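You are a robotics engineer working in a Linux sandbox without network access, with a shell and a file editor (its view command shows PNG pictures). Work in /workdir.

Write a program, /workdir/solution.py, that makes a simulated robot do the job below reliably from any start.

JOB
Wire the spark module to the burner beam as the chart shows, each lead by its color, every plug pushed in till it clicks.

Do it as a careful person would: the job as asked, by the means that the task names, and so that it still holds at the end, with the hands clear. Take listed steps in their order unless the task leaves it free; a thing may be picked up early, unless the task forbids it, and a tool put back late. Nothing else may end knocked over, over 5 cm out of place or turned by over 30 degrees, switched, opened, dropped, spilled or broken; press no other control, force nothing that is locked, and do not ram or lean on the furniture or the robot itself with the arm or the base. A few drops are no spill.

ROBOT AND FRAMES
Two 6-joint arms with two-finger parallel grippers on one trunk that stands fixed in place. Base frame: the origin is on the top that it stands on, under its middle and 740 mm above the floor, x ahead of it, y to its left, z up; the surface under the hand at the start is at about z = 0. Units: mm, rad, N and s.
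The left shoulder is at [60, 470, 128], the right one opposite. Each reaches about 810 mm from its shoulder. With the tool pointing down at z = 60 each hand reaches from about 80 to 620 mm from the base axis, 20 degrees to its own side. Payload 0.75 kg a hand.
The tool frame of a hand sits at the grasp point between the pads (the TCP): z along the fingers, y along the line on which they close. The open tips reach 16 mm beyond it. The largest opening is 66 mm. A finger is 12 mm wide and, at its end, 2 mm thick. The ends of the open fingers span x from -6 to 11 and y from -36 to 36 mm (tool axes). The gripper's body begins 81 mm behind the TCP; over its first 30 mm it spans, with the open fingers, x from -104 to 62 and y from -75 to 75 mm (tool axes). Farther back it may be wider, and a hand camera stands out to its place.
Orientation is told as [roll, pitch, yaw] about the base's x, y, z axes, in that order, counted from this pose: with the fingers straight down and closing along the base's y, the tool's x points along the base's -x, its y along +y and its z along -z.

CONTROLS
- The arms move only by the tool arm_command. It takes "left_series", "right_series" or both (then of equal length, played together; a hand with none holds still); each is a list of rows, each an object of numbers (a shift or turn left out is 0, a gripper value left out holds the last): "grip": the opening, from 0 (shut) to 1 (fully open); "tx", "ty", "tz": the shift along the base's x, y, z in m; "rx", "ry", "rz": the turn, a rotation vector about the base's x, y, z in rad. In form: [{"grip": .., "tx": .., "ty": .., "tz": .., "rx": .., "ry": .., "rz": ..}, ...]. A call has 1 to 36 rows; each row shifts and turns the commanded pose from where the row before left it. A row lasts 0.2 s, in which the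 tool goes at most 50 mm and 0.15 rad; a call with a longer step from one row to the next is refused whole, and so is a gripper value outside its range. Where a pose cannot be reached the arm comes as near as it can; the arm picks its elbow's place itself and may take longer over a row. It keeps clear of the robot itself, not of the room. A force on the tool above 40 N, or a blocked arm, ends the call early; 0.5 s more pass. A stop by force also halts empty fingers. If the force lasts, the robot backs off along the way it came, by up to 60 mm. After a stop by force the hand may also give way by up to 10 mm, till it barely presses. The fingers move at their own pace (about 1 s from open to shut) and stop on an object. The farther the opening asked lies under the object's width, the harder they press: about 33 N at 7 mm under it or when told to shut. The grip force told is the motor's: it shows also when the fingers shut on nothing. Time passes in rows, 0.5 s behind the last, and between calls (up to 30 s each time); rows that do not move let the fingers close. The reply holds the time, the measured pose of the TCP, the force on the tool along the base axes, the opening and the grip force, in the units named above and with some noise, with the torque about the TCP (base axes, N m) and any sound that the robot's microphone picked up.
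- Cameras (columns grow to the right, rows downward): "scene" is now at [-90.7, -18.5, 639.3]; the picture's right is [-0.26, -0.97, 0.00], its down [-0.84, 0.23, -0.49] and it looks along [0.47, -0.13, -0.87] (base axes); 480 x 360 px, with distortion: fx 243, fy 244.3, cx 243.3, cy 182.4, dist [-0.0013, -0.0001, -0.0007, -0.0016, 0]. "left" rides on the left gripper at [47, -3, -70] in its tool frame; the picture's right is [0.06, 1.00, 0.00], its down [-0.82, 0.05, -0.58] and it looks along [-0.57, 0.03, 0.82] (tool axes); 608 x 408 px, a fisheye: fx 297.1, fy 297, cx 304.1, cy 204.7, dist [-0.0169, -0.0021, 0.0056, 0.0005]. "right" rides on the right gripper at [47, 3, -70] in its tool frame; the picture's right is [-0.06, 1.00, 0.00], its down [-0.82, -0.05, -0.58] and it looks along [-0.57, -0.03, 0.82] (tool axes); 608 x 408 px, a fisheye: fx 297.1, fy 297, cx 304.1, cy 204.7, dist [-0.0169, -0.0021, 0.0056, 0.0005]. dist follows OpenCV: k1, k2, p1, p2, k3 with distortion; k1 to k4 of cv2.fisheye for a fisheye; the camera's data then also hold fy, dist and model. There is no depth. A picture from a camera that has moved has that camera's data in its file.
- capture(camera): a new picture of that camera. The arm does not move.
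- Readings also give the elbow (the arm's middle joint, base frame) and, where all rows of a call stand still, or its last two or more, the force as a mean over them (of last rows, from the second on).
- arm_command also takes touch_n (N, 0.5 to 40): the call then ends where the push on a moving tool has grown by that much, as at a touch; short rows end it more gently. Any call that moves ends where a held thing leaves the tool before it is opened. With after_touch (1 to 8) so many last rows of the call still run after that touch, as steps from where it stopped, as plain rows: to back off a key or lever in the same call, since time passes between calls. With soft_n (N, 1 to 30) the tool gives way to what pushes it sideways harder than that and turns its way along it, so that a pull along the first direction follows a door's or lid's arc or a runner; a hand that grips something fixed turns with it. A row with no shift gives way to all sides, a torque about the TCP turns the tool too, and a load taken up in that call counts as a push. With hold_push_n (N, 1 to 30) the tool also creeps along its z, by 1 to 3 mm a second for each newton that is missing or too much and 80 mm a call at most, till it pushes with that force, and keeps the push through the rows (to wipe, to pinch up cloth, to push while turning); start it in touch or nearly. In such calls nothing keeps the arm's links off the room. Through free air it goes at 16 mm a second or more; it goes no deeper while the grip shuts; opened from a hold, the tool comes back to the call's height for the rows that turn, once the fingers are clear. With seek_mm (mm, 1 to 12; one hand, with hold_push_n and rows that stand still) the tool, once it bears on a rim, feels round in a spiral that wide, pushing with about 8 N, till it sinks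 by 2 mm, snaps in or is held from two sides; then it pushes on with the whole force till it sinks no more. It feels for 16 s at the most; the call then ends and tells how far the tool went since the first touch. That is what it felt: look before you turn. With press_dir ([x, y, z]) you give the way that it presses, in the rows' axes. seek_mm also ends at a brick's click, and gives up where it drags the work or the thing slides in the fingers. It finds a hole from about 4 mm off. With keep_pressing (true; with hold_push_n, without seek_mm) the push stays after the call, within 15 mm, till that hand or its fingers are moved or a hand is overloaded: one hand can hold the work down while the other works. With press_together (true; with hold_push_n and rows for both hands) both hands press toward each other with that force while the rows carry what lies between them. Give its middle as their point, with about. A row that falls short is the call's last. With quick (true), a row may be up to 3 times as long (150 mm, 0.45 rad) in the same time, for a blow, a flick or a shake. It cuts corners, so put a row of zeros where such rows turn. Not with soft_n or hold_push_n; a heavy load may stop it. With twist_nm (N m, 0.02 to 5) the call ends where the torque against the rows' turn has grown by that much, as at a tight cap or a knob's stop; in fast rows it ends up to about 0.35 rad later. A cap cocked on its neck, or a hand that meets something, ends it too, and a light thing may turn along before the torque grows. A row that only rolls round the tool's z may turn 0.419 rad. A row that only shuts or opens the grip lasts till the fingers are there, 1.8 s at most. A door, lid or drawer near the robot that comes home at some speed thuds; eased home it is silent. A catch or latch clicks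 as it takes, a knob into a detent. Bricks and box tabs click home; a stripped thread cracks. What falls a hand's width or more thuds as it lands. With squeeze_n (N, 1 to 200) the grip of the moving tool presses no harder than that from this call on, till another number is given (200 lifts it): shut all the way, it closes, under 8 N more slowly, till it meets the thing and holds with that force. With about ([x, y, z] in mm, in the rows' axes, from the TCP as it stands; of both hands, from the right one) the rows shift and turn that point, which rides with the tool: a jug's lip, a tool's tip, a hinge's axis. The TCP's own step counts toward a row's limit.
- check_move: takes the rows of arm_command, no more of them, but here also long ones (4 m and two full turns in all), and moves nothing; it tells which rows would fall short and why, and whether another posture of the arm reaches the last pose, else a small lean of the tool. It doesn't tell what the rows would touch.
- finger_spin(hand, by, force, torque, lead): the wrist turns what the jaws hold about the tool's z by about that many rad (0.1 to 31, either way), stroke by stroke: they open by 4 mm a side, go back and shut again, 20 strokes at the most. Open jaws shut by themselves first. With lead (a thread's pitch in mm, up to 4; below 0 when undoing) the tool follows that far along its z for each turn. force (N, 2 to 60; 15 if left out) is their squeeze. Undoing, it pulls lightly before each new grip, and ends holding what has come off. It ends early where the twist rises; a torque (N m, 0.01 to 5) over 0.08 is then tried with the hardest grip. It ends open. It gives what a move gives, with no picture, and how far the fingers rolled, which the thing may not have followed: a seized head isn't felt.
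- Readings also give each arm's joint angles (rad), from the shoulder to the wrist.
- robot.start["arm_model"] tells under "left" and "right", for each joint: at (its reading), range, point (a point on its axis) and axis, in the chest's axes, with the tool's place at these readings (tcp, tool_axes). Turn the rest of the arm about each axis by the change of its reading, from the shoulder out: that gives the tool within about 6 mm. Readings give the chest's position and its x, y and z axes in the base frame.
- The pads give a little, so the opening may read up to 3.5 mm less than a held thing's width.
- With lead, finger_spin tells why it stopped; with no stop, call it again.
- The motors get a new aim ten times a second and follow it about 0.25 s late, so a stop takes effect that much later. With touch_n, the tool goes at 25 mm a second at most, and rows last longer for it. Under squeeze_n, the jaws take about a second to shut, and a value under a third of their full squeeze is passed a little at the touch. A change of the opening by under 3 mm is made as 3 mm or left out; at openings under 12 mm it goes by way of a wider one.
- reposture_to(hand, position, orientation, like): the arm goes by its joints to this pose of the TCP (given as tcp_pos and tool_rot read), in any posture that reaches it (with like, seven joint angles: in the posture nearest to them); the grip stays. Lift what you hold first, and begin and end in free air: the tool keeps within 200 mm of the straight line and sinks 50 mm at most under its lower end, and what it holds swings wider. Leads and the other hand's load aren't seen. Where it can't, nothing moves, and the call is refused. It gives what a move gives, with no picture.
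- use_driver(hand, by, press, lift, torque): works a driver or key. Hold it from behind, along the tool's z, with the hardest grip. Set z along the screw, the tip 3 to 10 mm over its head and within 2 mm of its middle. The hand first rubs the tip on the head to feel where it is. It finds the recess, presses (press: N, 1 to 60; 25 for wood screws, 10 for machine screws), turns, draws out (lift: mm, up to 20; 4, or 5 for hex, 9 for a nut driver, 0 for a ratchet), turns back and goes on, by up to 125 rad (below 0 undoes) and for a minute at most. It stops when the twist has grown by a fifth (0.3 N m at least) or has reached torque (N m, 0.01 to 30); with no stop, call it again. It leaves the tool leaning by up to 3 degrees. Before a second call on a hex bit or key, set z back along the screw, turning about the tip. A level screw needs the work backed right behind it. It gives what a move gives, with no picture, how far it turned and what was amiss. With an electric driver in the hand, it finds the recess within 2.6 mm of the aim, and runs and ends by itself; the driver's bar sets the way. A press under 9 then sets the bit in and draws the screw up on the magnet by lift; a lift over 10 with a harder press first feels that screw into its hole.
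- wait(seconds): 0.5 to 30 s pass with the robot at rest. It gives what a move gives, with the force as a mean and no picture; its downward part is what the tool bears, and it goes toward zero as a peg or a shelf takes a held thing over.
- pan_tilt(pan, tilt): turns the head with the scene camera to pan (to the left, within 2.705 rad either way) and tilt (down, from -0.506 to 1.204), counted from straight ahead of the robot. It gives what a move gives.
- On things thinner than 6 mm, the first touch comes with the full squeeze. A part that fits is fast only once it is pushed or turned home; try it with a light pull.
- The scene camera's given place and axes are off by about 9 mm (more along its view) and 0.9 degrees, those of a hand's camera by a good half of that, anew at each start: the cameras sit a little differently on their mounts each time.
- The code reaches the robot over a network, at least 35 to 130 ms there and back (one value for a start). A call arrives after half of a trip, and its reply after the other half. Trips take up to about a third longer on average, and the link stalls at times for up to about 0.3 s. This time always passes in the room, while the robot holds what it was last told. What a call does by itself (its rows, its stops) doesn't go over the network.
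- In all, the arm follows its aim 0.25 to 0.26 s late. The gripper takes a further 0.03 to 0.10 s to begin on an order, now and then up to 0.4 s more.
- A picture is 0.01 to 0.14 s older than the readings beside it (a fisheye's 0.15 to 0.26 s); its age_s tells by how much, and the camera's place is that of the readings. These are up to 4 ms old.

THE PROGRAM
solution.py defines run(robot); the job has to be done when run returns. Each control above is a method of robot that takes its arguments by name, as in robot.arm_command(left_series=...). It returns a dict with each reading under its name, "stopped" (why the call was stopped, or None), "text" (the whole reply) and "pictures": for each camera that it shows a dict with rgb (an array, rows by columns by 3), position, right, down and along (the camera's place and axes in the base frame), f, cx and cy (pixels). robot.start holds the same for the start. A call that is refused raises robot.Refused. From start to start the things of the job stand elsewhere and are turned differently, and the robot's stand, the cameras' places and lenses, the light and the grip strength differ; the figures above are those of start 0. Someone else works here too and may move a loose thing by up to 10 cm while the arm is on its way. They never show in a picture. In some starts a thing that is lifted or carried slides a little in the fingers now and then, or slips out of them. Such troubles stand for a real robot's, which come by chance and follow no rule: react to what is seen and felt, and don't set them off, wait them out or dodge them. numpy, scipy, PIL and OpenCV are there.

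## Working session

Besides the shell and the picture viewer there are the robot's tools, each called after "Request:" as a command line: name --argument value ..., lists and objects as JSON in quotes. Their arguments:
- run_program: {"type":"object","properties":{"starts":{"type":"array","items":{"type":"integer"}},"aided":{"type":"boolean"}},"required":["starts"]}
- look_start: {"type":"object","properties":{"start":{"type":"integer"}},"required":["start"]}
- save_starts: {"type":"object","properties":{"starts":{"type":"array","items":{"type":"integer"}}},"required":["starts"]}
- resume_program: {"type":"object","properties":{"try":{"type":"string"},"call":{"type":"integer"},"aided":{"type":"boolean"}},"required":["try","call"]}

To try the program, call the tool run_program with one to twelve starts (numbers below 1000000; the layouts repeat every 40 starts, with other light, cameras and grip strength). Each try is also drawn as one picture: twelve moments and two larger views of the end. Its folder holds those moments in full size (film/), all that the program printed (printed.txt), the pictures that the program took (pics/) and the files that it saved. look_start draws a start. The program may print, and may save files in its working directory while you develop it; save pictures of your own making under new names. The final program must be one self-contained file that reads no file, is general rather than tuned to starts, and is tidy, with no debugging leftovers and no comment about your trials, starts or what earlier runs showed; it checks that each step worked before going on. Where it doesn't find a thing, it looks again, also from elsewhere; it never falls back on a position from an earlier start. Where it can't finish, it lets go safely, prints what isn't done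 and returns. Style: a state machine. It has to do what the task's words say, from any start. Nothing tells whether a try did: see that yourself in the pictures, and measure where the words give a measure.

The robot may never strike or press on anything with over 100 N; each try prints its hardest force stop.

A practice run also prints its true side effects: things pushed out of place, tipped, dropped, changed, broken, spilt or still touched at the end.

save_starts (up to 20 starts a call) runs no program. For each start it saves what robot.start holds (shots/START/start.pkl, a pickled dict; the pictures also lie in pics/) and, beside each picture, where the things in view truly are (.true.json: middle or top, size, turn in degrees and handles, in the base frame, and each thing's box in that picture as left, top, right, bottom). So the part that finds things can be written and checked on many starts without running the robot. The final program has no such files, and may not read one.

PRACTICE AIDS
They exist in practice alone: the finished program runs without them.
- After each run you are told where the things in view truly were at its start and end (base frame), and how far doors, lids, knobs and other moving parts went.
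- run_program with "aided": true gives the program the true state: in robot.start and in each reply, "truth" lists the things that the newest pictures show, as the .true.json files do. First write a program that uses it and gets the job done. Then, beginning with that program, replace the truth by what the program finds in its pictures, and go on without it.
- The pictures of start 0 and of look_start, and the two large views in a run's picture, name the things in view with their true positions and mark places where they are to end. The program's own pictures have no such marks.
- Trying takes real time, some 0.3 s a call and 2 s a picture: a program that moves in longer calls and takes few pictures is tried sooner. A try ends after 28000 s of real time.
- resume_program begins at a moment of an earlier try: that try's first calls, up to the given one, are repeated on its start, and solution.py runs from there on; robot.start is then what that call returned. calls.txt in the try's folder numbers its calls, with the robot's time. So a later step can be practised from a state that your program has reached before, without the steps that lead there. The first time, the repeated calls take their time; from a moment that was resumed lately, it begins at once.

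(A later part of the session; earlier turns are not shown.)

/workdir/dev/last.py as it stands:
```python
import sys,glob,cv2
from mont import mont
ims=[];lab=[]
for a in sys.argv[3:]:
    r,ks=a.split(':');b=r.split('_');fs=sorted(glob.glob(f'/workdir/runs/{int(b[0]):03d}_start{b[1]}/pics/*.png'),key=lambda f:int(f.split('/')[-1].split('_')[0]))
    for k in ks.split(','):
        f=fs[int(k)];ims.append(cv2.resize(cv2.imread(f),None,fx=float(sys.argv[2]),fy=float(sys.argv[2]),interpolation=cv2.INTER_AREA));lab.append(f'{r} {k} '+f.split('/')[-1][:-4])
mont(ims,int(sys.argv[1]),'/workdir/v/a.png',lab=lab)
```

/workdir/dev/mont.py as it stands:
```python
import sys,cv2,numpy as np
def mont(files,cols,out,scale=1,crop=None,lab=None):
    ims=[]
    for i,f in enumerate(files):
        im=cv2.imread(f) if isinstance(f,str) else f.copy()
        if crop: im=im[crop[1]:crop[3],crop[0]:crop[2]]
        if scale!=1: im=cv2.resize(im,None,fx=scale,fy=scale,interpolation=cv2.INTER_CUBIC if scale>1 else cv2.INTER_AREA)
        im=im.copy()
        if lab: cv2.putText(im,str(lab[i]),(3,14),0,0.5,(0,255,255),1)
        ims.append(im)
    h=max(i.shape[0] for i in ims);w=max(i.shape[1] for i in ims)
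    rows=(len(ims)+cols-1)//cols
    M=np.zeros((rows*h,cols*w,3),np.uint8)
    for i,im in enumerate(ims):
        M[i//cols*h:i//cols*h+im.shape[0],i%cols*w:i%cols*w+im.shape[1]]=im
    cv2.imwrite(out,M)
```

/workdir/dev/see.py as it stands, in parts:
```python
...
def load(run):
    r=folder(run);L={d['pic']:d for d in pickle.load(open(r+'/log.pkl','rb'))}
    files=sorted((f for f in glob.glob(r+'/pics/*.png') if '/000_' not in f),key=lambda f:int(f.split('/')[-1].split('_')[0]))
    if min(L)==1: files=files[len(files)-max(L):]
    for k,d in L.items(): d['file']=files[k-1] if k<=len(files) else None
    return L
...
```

View /workdir/v/a.png

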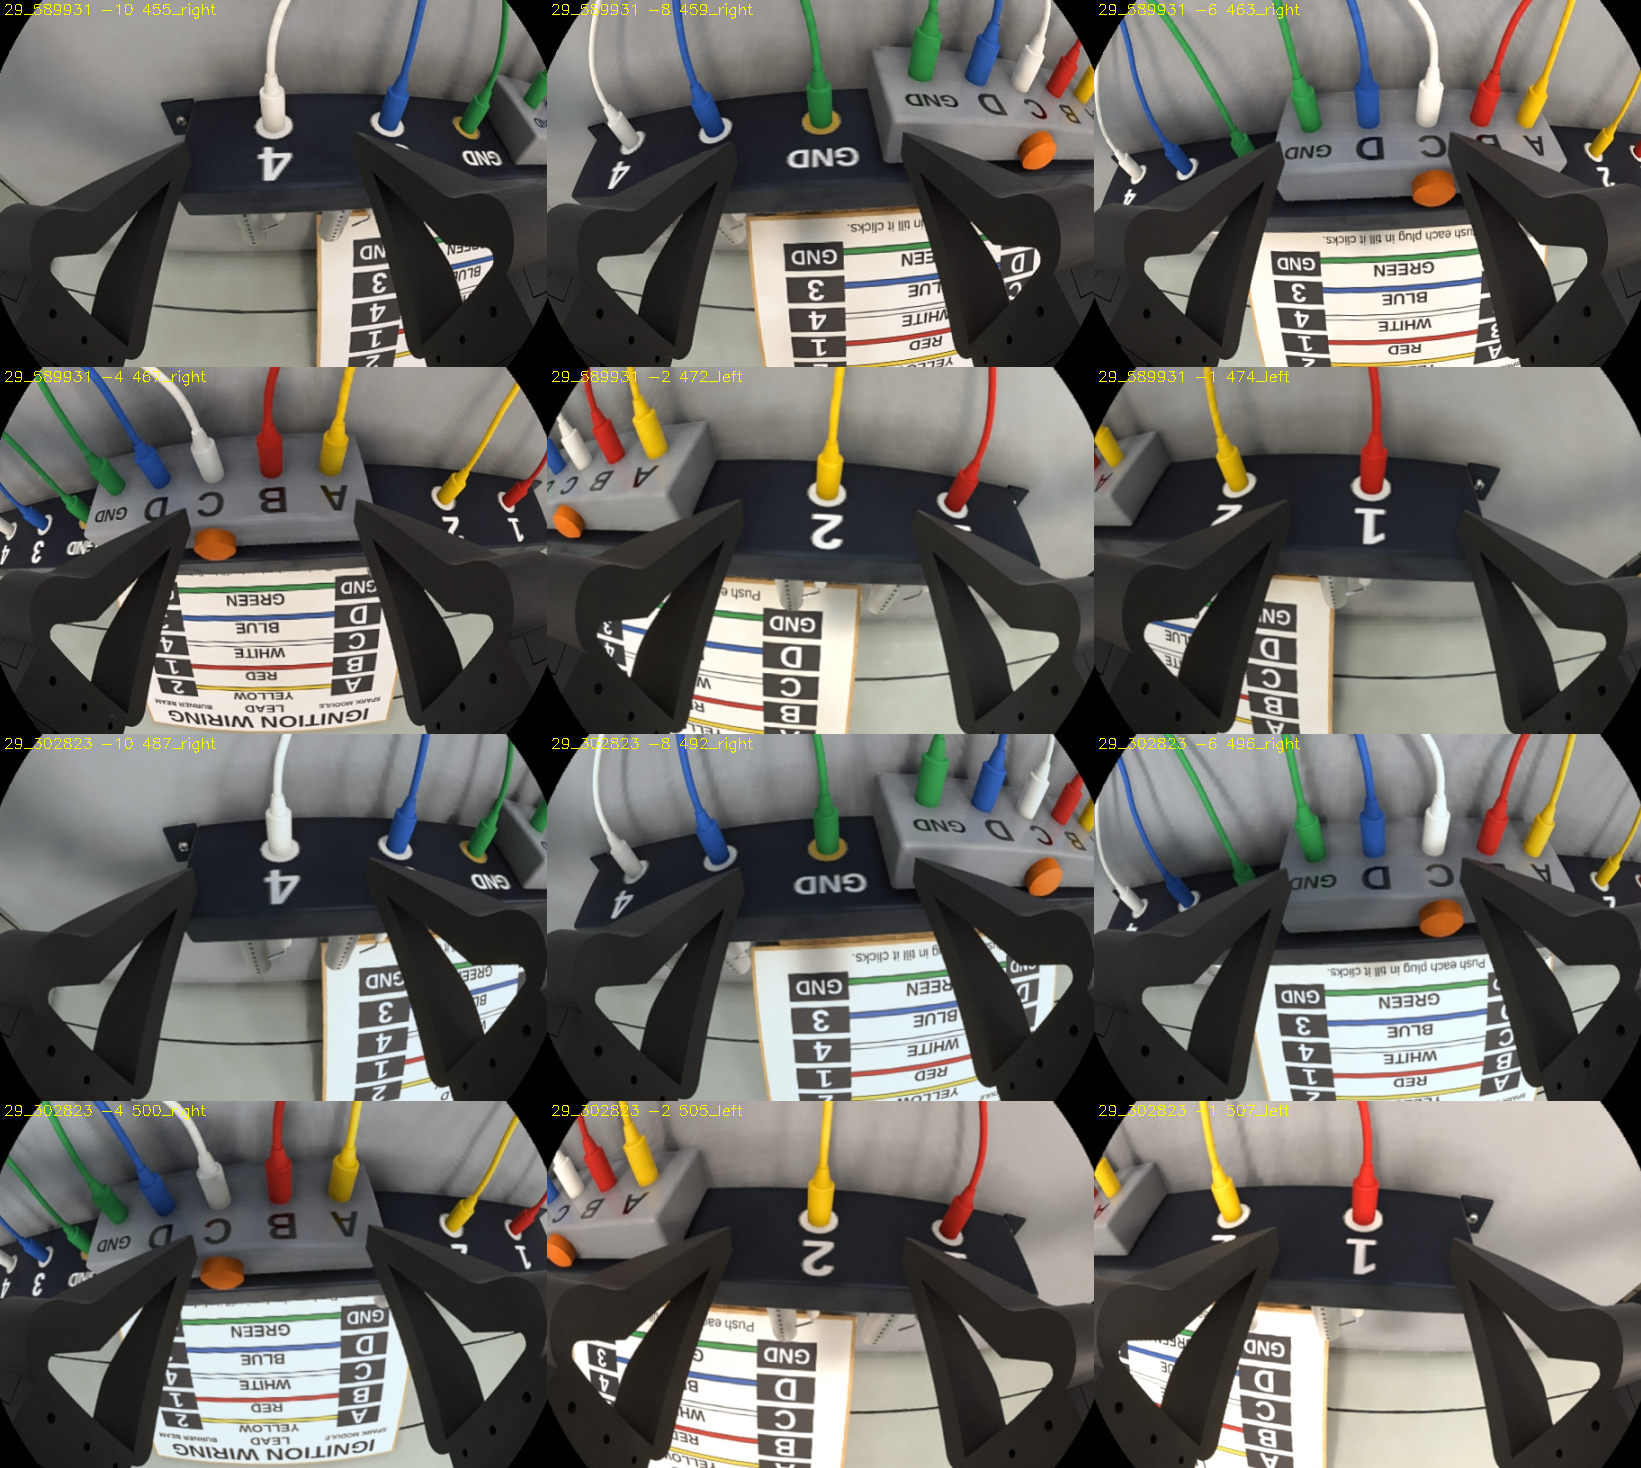

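View /workdir/runs/029_start650573/film.png

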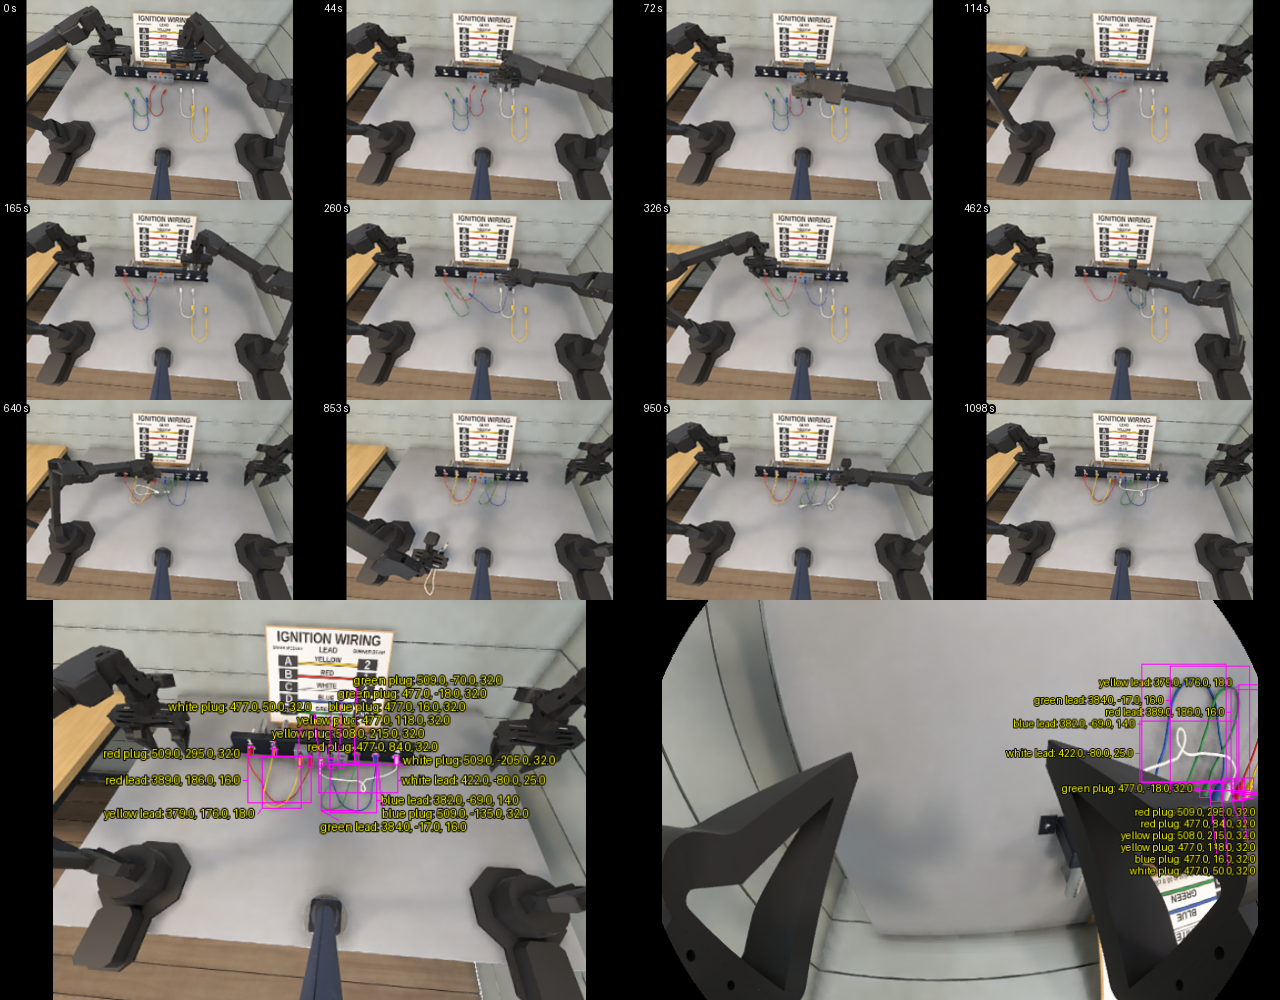

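```bash
cd /workdir/runs/029_start650573; ls; head -5 calls.txt | cut -c1-250; grep -n -i "stop" calls.txt | cut -c1-300; cat printed.txt; grep -c . calls.txt
```

```text
calls.txt
film
film.png
pics
printed.txt
solution.py
1 1.8 s arm_command
2 4.2 s arm_command
3 6.0 s arm_command
4 7.2 s arm_command
5 7.2 s capture
ALIGN: the left arm was stopped: stopped in row 4 (left hand): the force on the tool passed its limit at 40 N (the readings are from after the stop); the commanded pose is now the measured one
All leads are plugged in as the chart shows.
616
```

```bash
cd /workdir; grep -n "^class \|^def " solution.py | sed -n 30,120p; sed -n '/^class Arm/,/^class Job/p' solution.py | head -330
```

```text
460:def in_finger(points, opening, margin):
467:class Locator:
571:def lying(place, yaw):
575:def yaw_of(pose):
579:def front_of_beam(points, margin=0.0):
586:def ring_patches(view, colour):
598:class Colours:
630:def plug_outline(pose, eye, sided=None):
660:def plug_contour(view, pose):
672:def best_shift(view, colour, poses, reach):
687:def fit_plug(view, colour, expected, start, spread):
716:def agreement(view, colour, fit, least):
727:def find_plugs(view, colour):
754:def best_first(plugs):
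758:def pooled(old, new):
770:def refit_plug(view, colour, expected, spread, reach, rises=(0,)):
783:def refit_held(view, colour, expected):
794:def plug_patch(view, pose, margin):
808:def share_of(view, mask, pose, lengthwise, sideways, heights):
814:def trace_cable(view, colour, plug):
833:def without_specks(mask):
839:def lying_across(view, colour, plug, course):
848:def pin_fouled(view, colour, plug):
853:def pinched_alone(view, colour):
860:def cables_beside(view, colour, spot, widths, aside=0.0):
868:def refit_cable(view, colour, spot):
883:def label_score(box, label):
890:def read_chart(view):
923:class Trouble(Exception):
927:class Lag:
982:class Arm:
1154:def home(socket):
1159:def grasp_pose(pitch, along, depth, flipped=False):
1194:def grip_pose(grip, along=GRIP_ALONG):
1198:def pinch_pose(grip):
1202:def cheapest(options, what):
1210:def raised(pose, height):
1214:def levelled(pose, most=0.0):
1220:class Job:
1929:def run(robot):
class Arm:
    """Moves one hand to true poses in the work frame, making up for the joints' friction and sag."""

    STIFFNESS = np.array([170, 250, 350, 100, 160, 30]) * 1e3
    HULL = np.array([[x, y, -81] for x in (-104, -20, 62) for y in (-75, 0, 75)]
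                    + [[x, y, -110] for x in (-104, 62) for y in (-75, 75)]
                    + [[65, y, -60] for y in (-20, 20)]
                    + [[x, side * y, z] for side in (1, -1)
                       for z, y, *xs in ((16, 14, -3, 7), (0, 20, -6, 11), (-15, 25, -8, 15), (-30, 30, -11, 17),
                                         (-36, 37, -12, 20), (-42, 53, -14, 24), (-50, 75, -20, 26)) for x in xs])

    def __init__(self, robot, side):
        self.robot, self.side, self.sign = robot, side, SIDES[side]
        self.chain = Chain(robot.start, side)
        self.locator = Locator(self.chain, OUT_OF_REACH)
        self.read(robot.start)
        self.aim = self.chain.pose(self.angles)
        self.lag = Lag(self.chain)

    @property
    def pose(self):
        return self.locator.tool(self.angles)

    def station(self, x, out, z, pitch=0.0):
        """A hand pose that is given from the robot's base, out mm to this arm's own side."""
        return inv(self.locator.parts()[1]) @ frame([x, out * self.sign, z], hand_axes(pitch=pitch))

    def read(self, reply):
        def reading(name):
            return np.array(reply[f'{self.side}_{name}'], float)

        pose = frame(reading('tcp_pos'), Rotation.from_euler('xyz', reading('tool_rot')).as_matrix() @ FINGERS_DOWN)
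        self.angles = self.chain.solve(pose, reading('joint angles')[self.chain.moving])[0]
        self.opening, self.force = float(reading('grip_width')), reading('force')
        self.clicked = any(sound in str(reply.get('heard')) for sound in ('snap', 'click'))

    def strain(self, angles):
        """Nil for an easy posture; over 1 near full stretch, a straight wrist or a joint's limit."""
        room = np.minimum(angles - self.chain.limits[:, 0], self.chain.limits[:, 1] - angles).min()
        return max((1.05 - angles[2]) / 0.55, (0.7 - angles[4]) / 0.45, (0.35 - room) / 0.25, 0)

    def collides(self, pose, seated):
        """Whether the hand would meet the table, the work, a seated plug or the robot itself."""
        x, y, z = carry(pose, self.HULL).T
        top = np.where(np.abs(y) < 25, BUTTON[2] + 10, MODULE_HEIGHT + 4)
        module = (x > -1.5) & (np.abs(y) < MODULE_HALF_WIDTH + 4) & (z < top)
        beam = (x > MODULE_DEPTH - 3) & (np.abs(y) < BEAM_HALF_WIDTH + 25) & (z < BEAM_HEIGHT + 10)
        plugs = [(x > socket.place[0] - 55) & (np.hypot(y - socket.place[1], z - SOCKET_HEIGHT) < 11)
                 for socket in seated]
        hand = carry(self.locator.parts()[1] @ pose, np.vstack([self.HULL, [[0, 0, -200]]]))[:, :2]
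        shoulder = self.chain.points[0, :2]
        return ((module | beam | (x > 150) | (z < -4)).any() or np.any(plugs)
                or np.linalg.norm(hand, axis=1).min() < 85 or np.linalg.norm(hand - shoulder, axis=1).min() < 130
                or np.linalg.norm(np.linspace(shoulder, hand[-1], 20), axis=1).min() < 110)

    def effort(self, poses, seated=(), stretch=FULL_STRETCH):
        """The worst strain over the poses; infinite if one is out of reach or would collide."""
        worst = 0.0
        for pose in poses:
            in_base = self.locator.parts()[1] @ pose
            if np.linalg.norm(self.chain.stretch(in_base)) > stretch or self.collides(pose, seated):
                return np.inf
            swing = np.arctan2(*(in_base[:2, 3] - self.chain.points[0, :2])[::-1])
            twist = np.arctan2(-in_base[0, 1], in_base[1, 1]) - swing
            sense = self.chain.axes[0, 2]
            angles, miss = self.locator.solve(pose, np.array([sense * swing, 0.7, 1.3, 0, 1.1, -sense * twist]))
            worst = max(worst, self.strain(angles))
            if miss > 0.5 or worst > 1:
                return np.inf
        return worst

    def line(self, angles, goal, pace, spin):
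        """Joint angles from these along a straight line to the goal, with a further spin about the vertical."""
        pose, path = self.locator.tool(angles), []
        shift, rotation = difference(pose, goal)
        count = int(max(np.linalg.norm(shift) / pace, np.linalg.norm(rotation + spin * UP) / 0.12)) + 1
        for share in np.arange(1, count + 1) / count:
            axes = turn(share * spin * UP) @ turn(share * rotation) @ pose[:3, :3]
            angles, miss = self.locator.solve(frame(pose[:3, 3] + share * shift, axes), angles)
            if miss > 3:
                return None
            path.append(angles)
        return path

    def route(self, goals, pace):
        """Joint angles through the goals, with a rest at each; in free air the wrist may go the long way round."""
        path = [self.angles]
        for start, goal in zip((self.pose, *goals), goals):
            spins = (0, 2 * np.pi, -2 * np.pi) if min(start[2, 3], goal[2, 3]) > 60 else (0,)
            line = next(filter(None, (self.line(path[-1], goal, pace, spin) for spin in spins)), None)
            if line is None:
                raise Trouble(f'the {self.side} arm cannot reach there')
            path += line + line[-1:]
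        return path[1:]

    def send(self, rows):
        before = self.angles
        for first in range(0, len(rows), 36):
            reply = self.robot.arm_command(**{f'{self.side}_series': rows[first:first + 36]})
            self.read(reply)
            if reply['stopped']:
                self.aim = self.lag.after_stop(self.angles)
                raise Trouble(f"the {self.side} arm was stopped: {reply['stopped']}")
        self.locator.travel(400 * np.linalg.norm(self.angles - before))

    def move(self, *goals, pace=42.0, opening=None, push=None):
        """Go through the goals; with push, end by pressing along the work frame's x with that force."""
        start, rows = self.angles, []
        path = self.route(goals, pace)
        befores, loads = [start] + path, np.zeros(len(path))
        jacobian, forward = self.chain.jacobian(path[-1])[1], np.r_[self.locator.parts()[1][:3, 0], 0, 0, 0]
        if push is not None:
            path += [path[-1]] * 2
            befores = np.array(path) - (path[-1] - start + np.linalg.solve(jacobian, 5 * forward))
            loads = np.r_[loads[1:], 0.5, 1, 1] * push
        lever = jacobian.T @ forward / self.STIFFNESS
        for before, angles, load in zip(befores, path, loads):
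            command = self.lag.command(before, angles) + load * lever
            aim = self.chain.pose(command)
            shift, rotation = difference(self.aim, aim)
            count = int(max(np.linalg.norm(shift) / 49, np.linalg.norm(rotation) / 0.145)) + 1
            steps = np.r_[shift / 1000, rotation] / count
            rows += [dict(zip(('tx', 'ty', 'tz', 'rx', 'ry', 'rz'), steps.tolist())) for _ in range(count)]
            self.aim = aim
        if opening is not None:
            rows[0]['grip'] = opening / FULL_OPENING
        self.send(rows)
        if push is None:
            self.aim = self.lag.learn(command, start, self.angles)

    def fly(self, goal, opening=None):
        """Go to the goal by a way that stays above the plugs and off the beam."""
        def clear(pose, front, floor):
            x, y, z = pose[:3, 3]
            return frame([min(x, front), y, max(z, floor)], pose[:3, :3])

        stops = [self.pose]
        for stop in (clear(self.pose, np.inf, 55), clear(self.pose, -65, 80), clear(goal, -65, 80)):
            if min(distance(stop, stops[-1]), distance(stop, goal)) > 10:
                stops.append(stop)
        self.move(*stops[1:], goal, opening=opening)

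    def grip(self, opening):
        self.send([{'grip': min(opening / FULL_OPENING, 1.0)}, {'tx': 0.0}, {'tx': 0.0}])

    def bears_down(self):
        return self.force[2] > 11

    def shut(self):
        """Shut the fingers, taking the strain off the joints first if they bear on the table."""
        if self.bears_down():
            self.lag.way = np.zeros(6)
            self.move(self.pose)
        self.grip(0)

    def picture(self):
        return View(self.robot.capture(camera=self.side)['pictures'][self.side])

    def look(self, seated=(), held=None):
        """A picture with its pose corrected by the sockets in view, and with the fingers masked."""
        view = self.picture()
        view.mount, view.opening = self.locator.mount, self.opening
        view.pose = self.pose @ view.mount
        hide_fingers(view, self.opening + 3.2 * (held is not None))
        past_fingers = view.open.copy()
        for plug in [home(socket) for socket in seated] + ([] if held is None else [self.pose @ held]):
            view.open[plug_patch(view, plug, 0.8)] = 0
        view.marks = self.locator.register(view, self.angles, seated)
        view.open, view.seated = past_fingers, [home(socket) for socket in seated]
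        return view


def home(socket):
    """The pose of a plug that is pushed all the way into a socket."""
    return frame(socket.place - BARREL_HALF * AHEAD)


def grasp_pose(pitch, along, depth, flipped=False):
    """The tool's pose in a plug's or cable's frame: pads at x = along, fingertips depth under the axis."""
    height = 16.3 * np.cos(pitch) + 7.3 * np.sin(pitch) - depth
    ahead = (height - 2.3 * np.sin(pitch)) * np.tan(pitch) - 2.3 * np.cos(pitch)
    return (frame(along * AHEAD, turn(UP * np.pi * flipped))
            @ frame([-ahead, 0, height], hand_axes(pitch=pitch)))


# ---------------------------------------------------------------- the job

State = Enum('State', 'FIND_BEAM CALIBRATE READ_CHART CHOOSE LOCATE SURVEY SHIFT PLAN UNCOVER REACH GRASP '
                      'DRAW_OUT LAY_DOWN ALIGN PUSH RELEASE CHECK RESEAT INSPECT RECOVER FINISH')
Grip = namedtuple('Grip', 'arm pitch flipped')
End = namedtuple('End', 'plug socket other side')
Errand = namedtuple('Errand', 'grip plug target socket')
Pinch = namedtuple('Pinch', 'grip spot step')
Haul = namedtuple('Haul', 'pinch path target')

GRIP_ALONG, GRIP_DEPTH = 2.5, BARREL_RADIUS - 0.7
HELD_WIDTHS, PINCHED_WIDTHS = (9.0, 14.0), (0.8, 4.5)
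HANGING_HEIGHT = 252.0
STANCES = [(pitch, False) for pitch in (0, 0.3, 0.4, 0.5, 0.6, 0.7)] + [(0, True), (0.3, True)]
SEARCH_SPOTS = [np.array([x, y, 0.0]) for x in (-70, -200, -320) for y in (-440, -220, 0, 220, 440)]
ERRANDS_PER_LEAD, MOST_SETBACKS = 40, 80

# Where the pin is aimed at each attempt, and the forces that are tried in turn while it sticks.
PROBES = np.array([0 * UP, 0 * UP, 1.3 * UP, -1.3 * UP, 1.3 * LEFT, -1.3 * LEFT, 2.5 * UP, -2.5 * UP])
PUSH_FORCES, HOMING_FORCE = (11.0, 17.0, 23.0, 0.0, 23.0), 10.0

# How deep a pin is once it has found its hole and once it meets the catch;
# how far a plug may stand out before the catch, behind the catch and at home.
ENTRY_DEPTH, CATCH_DEPTH = 4.5, 7.0
CATCH_GAP, CAUGHT_GAP, HOME_GAP = 4.5, 2.5, 0.6


def grip_pose(grip, along=GRIP_ALONG):
    return grasp_pose(grip.pitch, along, GRIP_DEPTH, grip.flipped)


def pinch_pose(grip):
    return grasp_pose(grip.pitch, 0, CABLE_RADIUS + 1.2, grip.flipped)


def cheapest(options, what):
    """The choice out of (cost, choice) pairs that costs least."""
    cost, choice = min(options, key=lambda option: option[0], default=(np.inf, None))
    if cost == np.inf:
        raise Trouble(f'there is no {what}')
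    return choice


def raised(pose, height):
    return shifted(pose, height * UP)


def levelled(pose, most=0.0):
    """The pose with its rise held to the most that is given."""
    rise = np.arcsin(pose[2, 0])
    return pose @ frame(axes=turn(LEFT * (rise - np.clip(rise, -most, most))))


class Job:
```

```bash
cd /workdir/runs/029_start650573; ls film; python - <<'E'
import glob,json,os
fs=sorted(glob.glob('pics/*.png'),key=lambda f:int(os.path.basename(f).split('_')[0]))
caps=[l.split() for l in open('calls.txt') if 'capture' in l]
print(len(fs),len(caps))
off=len(fs)-len(caps)
for i,f in enumerate(fs):
    if i<off: continue
    j=json.load(open(f[:-4]+'.json'))
    c=caps[i-off]
    if float(c[1])>440: print(i,os.path.basename(f)[:-4],c[0],c[1],[round(x) for x in j['position']],end=' | ')
E
```

```text
00_0s.png
01_44s.png
02_72s.png
03_114s.png
04_165s.png
05_260s.png
06_326s.png
07_462s.png
08_640s.png
09_853s.png
10_950s.png
11_1098s.png
196 193
77 267_right 230 441.4 [310, 78, 82] | 78 269_right 232 442.9 [307, 80, 68] | 79 272_right 235 448.0 [340, -12, 86] | 80 274_right 237 450.1 [365, -13, 85] | 81 276_right 239 452.0 [376, -12, 84] | 82 279_right 242 455.6 [379, -12, 84] | 83 281_right 244 457.6 [370, -12, 80] | 84 283_right 246 459.3 [374, -14, 83] | 85 285_right 248 461.7 [364, -13, 87] | 86 288_right 250 463.6 [376, -13, 83] | 87 297_right 259 476.3 [367, -16, 127] | 88 299_right 261 480.7 [220, -196, 254] | 89 301_right 263 483.2 [120, -188, 295] | 90 304_right 265 487.9 [209, -30, 269] | 91 306_right 267 501.4 [102, -243, 124] | 92 311_right 272 506.4 [100, -241, 79] | 93 319_right 279 527.8 [197, -194, 251] | 94 321_right 281 530.5 [94, -193, 298] | 95 323_right 283 534.1 [214, -36, 273] | 96 325_right 285 540.8 [198, -149, 113] | 97 327_right 287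 543.3 [196, -148, 77] | 98 329_right 289 545.1 [195, -146, 61] | 99 337_right 296 557.2 [189, -126, 256] | 100 339_right 298 560.0 [94, -119, 294] | 101 342_left 301 566.8 [189, -46, 108] | 102 344_left 303 569.4 [185, -49, 78] | 103 346_left 305 571.4 [183, -47, 60] | 104 350_left 308 577.2 [374, 204, 90] | 105 352_left 310 579.4 [398, 207, 88] | 106 354_left 312 581.3 [411, 209, 88] | 107 361_left 319 590.6 [424, 209, 88] | 108 363_left 321 592.8 [425, 209, 88] | 109 370_left 328 602.5 [416, 208, 140] | 110 374_right 331 607.8 [202, -235, 251] | 111 377_left 334 615.0 [308, -19, 111] | 112 379_left 336 617.3 [304, -27, 79] | 113 381_left 338 619.0 [305, -25, 59] | 114 384_left 341 626.0 [348, 106, 89] | 115 386_left 343 628.2 [376, 110, 86] | 116 388_left 345 630.0 [388, 109, 89] | 117 393_left 350 636.2 [400, 110, 90] | 118 401_left 357 645.7 [384, 110, 139] | 119 404_right 360 651.8 [354, -123, 255] | 120 407_left 363 657.5 [328, 110, 288] | 121 409_left 365 661.9 [215, 22, 265] | 122 412_left 367 690.5 [429, 245, 120] | 123 419_left 374 697.5 [436, 237, 77] | 124 426_left 381 718.1 [246, 34, 243] | 125 428_left 383 720.7 [162, 68, 284] | 126 432_right 386 728.5 [248, 72, 120] | 127 436_right 390 734.9 [215, -4, 197] | 128 439_left 393 742.7 [212, 104, 120] | 129 445_left 399 748.9 [198, 90, 75] | 130 450_left 404 757.7 [199, 30, 246] | 131 452_left 406 760.9 [66, 175, 277] | 132 454_left 408 764.0 [216, 34, 266] | 133 457_left 410 769.0 [178, 73, 139] | 134 461_left 414 773.8 [126, 73, 196] | 135 463_left 416 778.1 [111, 124, 119] | 136 469_left 422 784.2 [102, 110, 73] | 137 474_left 427 792.0 [133, 66, 247] | 138 476_left 429 794.5 [29, 208, 275] | 139 480_left 433 799.3 [83, 164, 187] | 140 482_left 435 803.3 [33, 182, 119] | 141 488_left 441 809.4 [32, 186, 75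] | 142 494_left 446 818.4 [77, 185, 236] | 143 496_left 448 820.5 [-52, 168, 285] | 144 500_left 452 826.1 [2, 213, 194] | 145 502_left 454 829.4 [12, 180, 118] | 146 508_left 460 835.5 [8, 171, 76] | 147 513_left 465 844.2 [0, 227, 240] | 148 515_left 467 846.3 [-135, 217, 282] | 149 517_left 469 849.6 [-58, 213, 111] | 150 519_left 471 851.8 [-54, 217, 76] | 151 522_left 473 853.4 [-56, 217, 58] | 152 525_left 476 864.1 [344, 42, 94] | 153 527_left 478 866.3 [358, 34, 85] | 154 529_left 480 868.4 [361, 29, 84] | 155 531_left 482 870.3 [361, 35, 76] | 156 533_left 484 872.4 [362, 29, 88] | 157 535_left 486 874.3 [361, 38, 81] | 158 543_left 494 886.4 [130, 108, 251] | 159 545_left 496 888.3 [202, 43, 284] | 160 548_right 499 896.5 [290, 61, 112] | 161 553_right 503 902.5 [259, -7, 197] | 162 556_left 506 910.5 [243, 65, 123] | 163 562_left 512 917.3 [245, 59, 77] | 164 567_left 517 925.6 [254, 26, 245] | 165 569_left 519 928.7 [106, 35, 288] | 166 572_right 522 936.9 [184, 49, 113] | 167 574_right 524 940.1 [189, 52, 80] | 168 576_right 526 942.0 [186, 52, 64] | 169 581_right 530 950.0 [374, -198, 96] | 170 583_right 532 952.4 [402, -201, 88] | 171 585_right 534 954.2 [412, -201, 87] | 172 595_right 544 968.2 [413, -200, 143] | 173 597_right 546 971.8 [224, -8, 242] | 174 599_right 548 977.8 [332, -48, 120] | 175 603_right 552 985.6 [251, -12, 203] | 176 605_right 554 992.1 [371, -122, 124] | 177 611_right 560 998.3 [367, -122, 79] | 178 617_right 565 1009.6 [186, -14, 253] | 179 619_right 567 1016.1 [331, -83, 115] | 180 621_right 569 1018.8 [321, -75, 92] | 181 623_right 571 1020.4 [320, -79, 70] | 182 627_right 575 1029.3 [342, 40, 93] | 183 629_right 577 1031.7 [369, 45, 89] | 184 631_right 579 1033.6 [381, 44, 87] | 185 643_left 591 1054.2 [387, 40, 143] | 186 646_left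 593 1058.2 [417, 286, 139] | 187 648_left 595 1061.3 [416, 207, 139] | 188 650_left 597 1064.5 [382, 109, 141] | 189 652_left 599 1067.3 [388, 76, 139] | 190 654_left 601 1070.1 [384, 40, 138] | 191 656_left 603 1073.3 [371, 8, 126] | 192 659_right 606 1081.1 [370, -14, 130] | 193 661_right 608 1084.7 [412, -65, 143] | 194 663_right 610 1088.1 [414, -128, 143] | 195 665_right 612 1091.3 [413, -202, 144] | 
```

```bash
cd /workdir/dev; python last.py 5 0.62 29_650573:110,111,113,114,118,119,120,121,122,123,124,125,126,127,128,129,130,133,134,135,136,137,139,140,141,142,144,145,146,147,149,151,152,154,157
```

```text
(no output)
```

View /workdir/v/a.png

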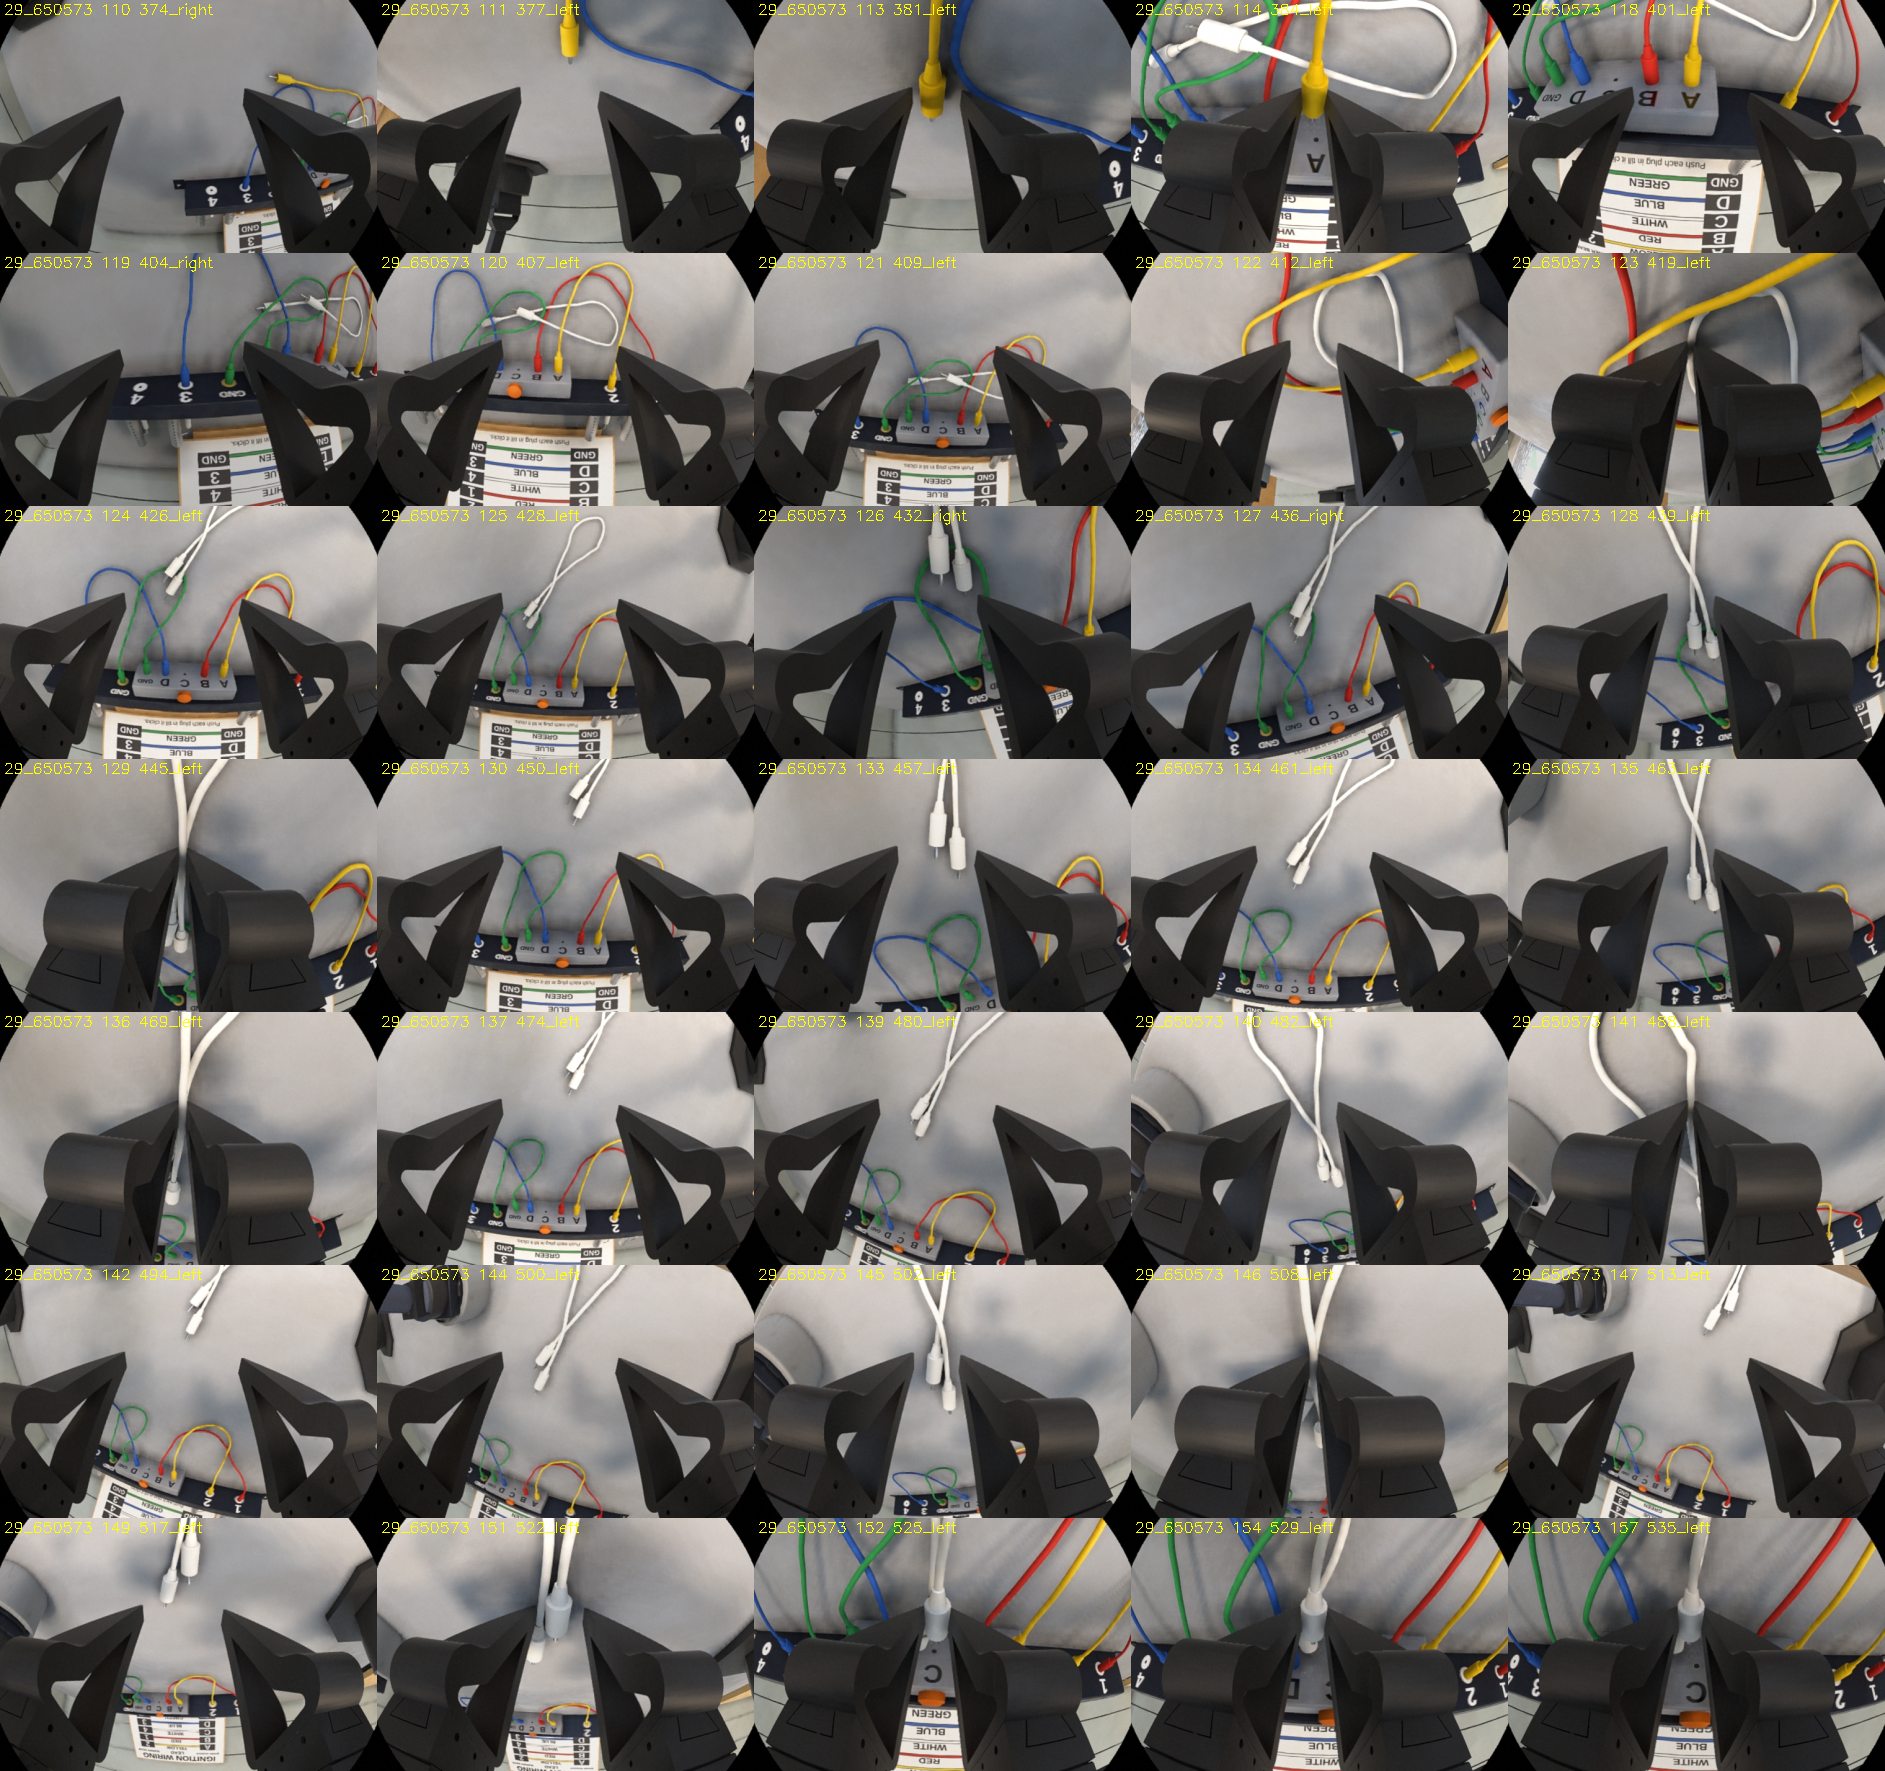

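```bash
cd /workdir/dev; python last.py 5 0.62 29_650573:88,89,90,91,92,93,94,95,96,97,98,99,100,101,103,104,105,106,107,108,158,159,160,161,162,163,164,166,168,173
```

```text
(no output)
```

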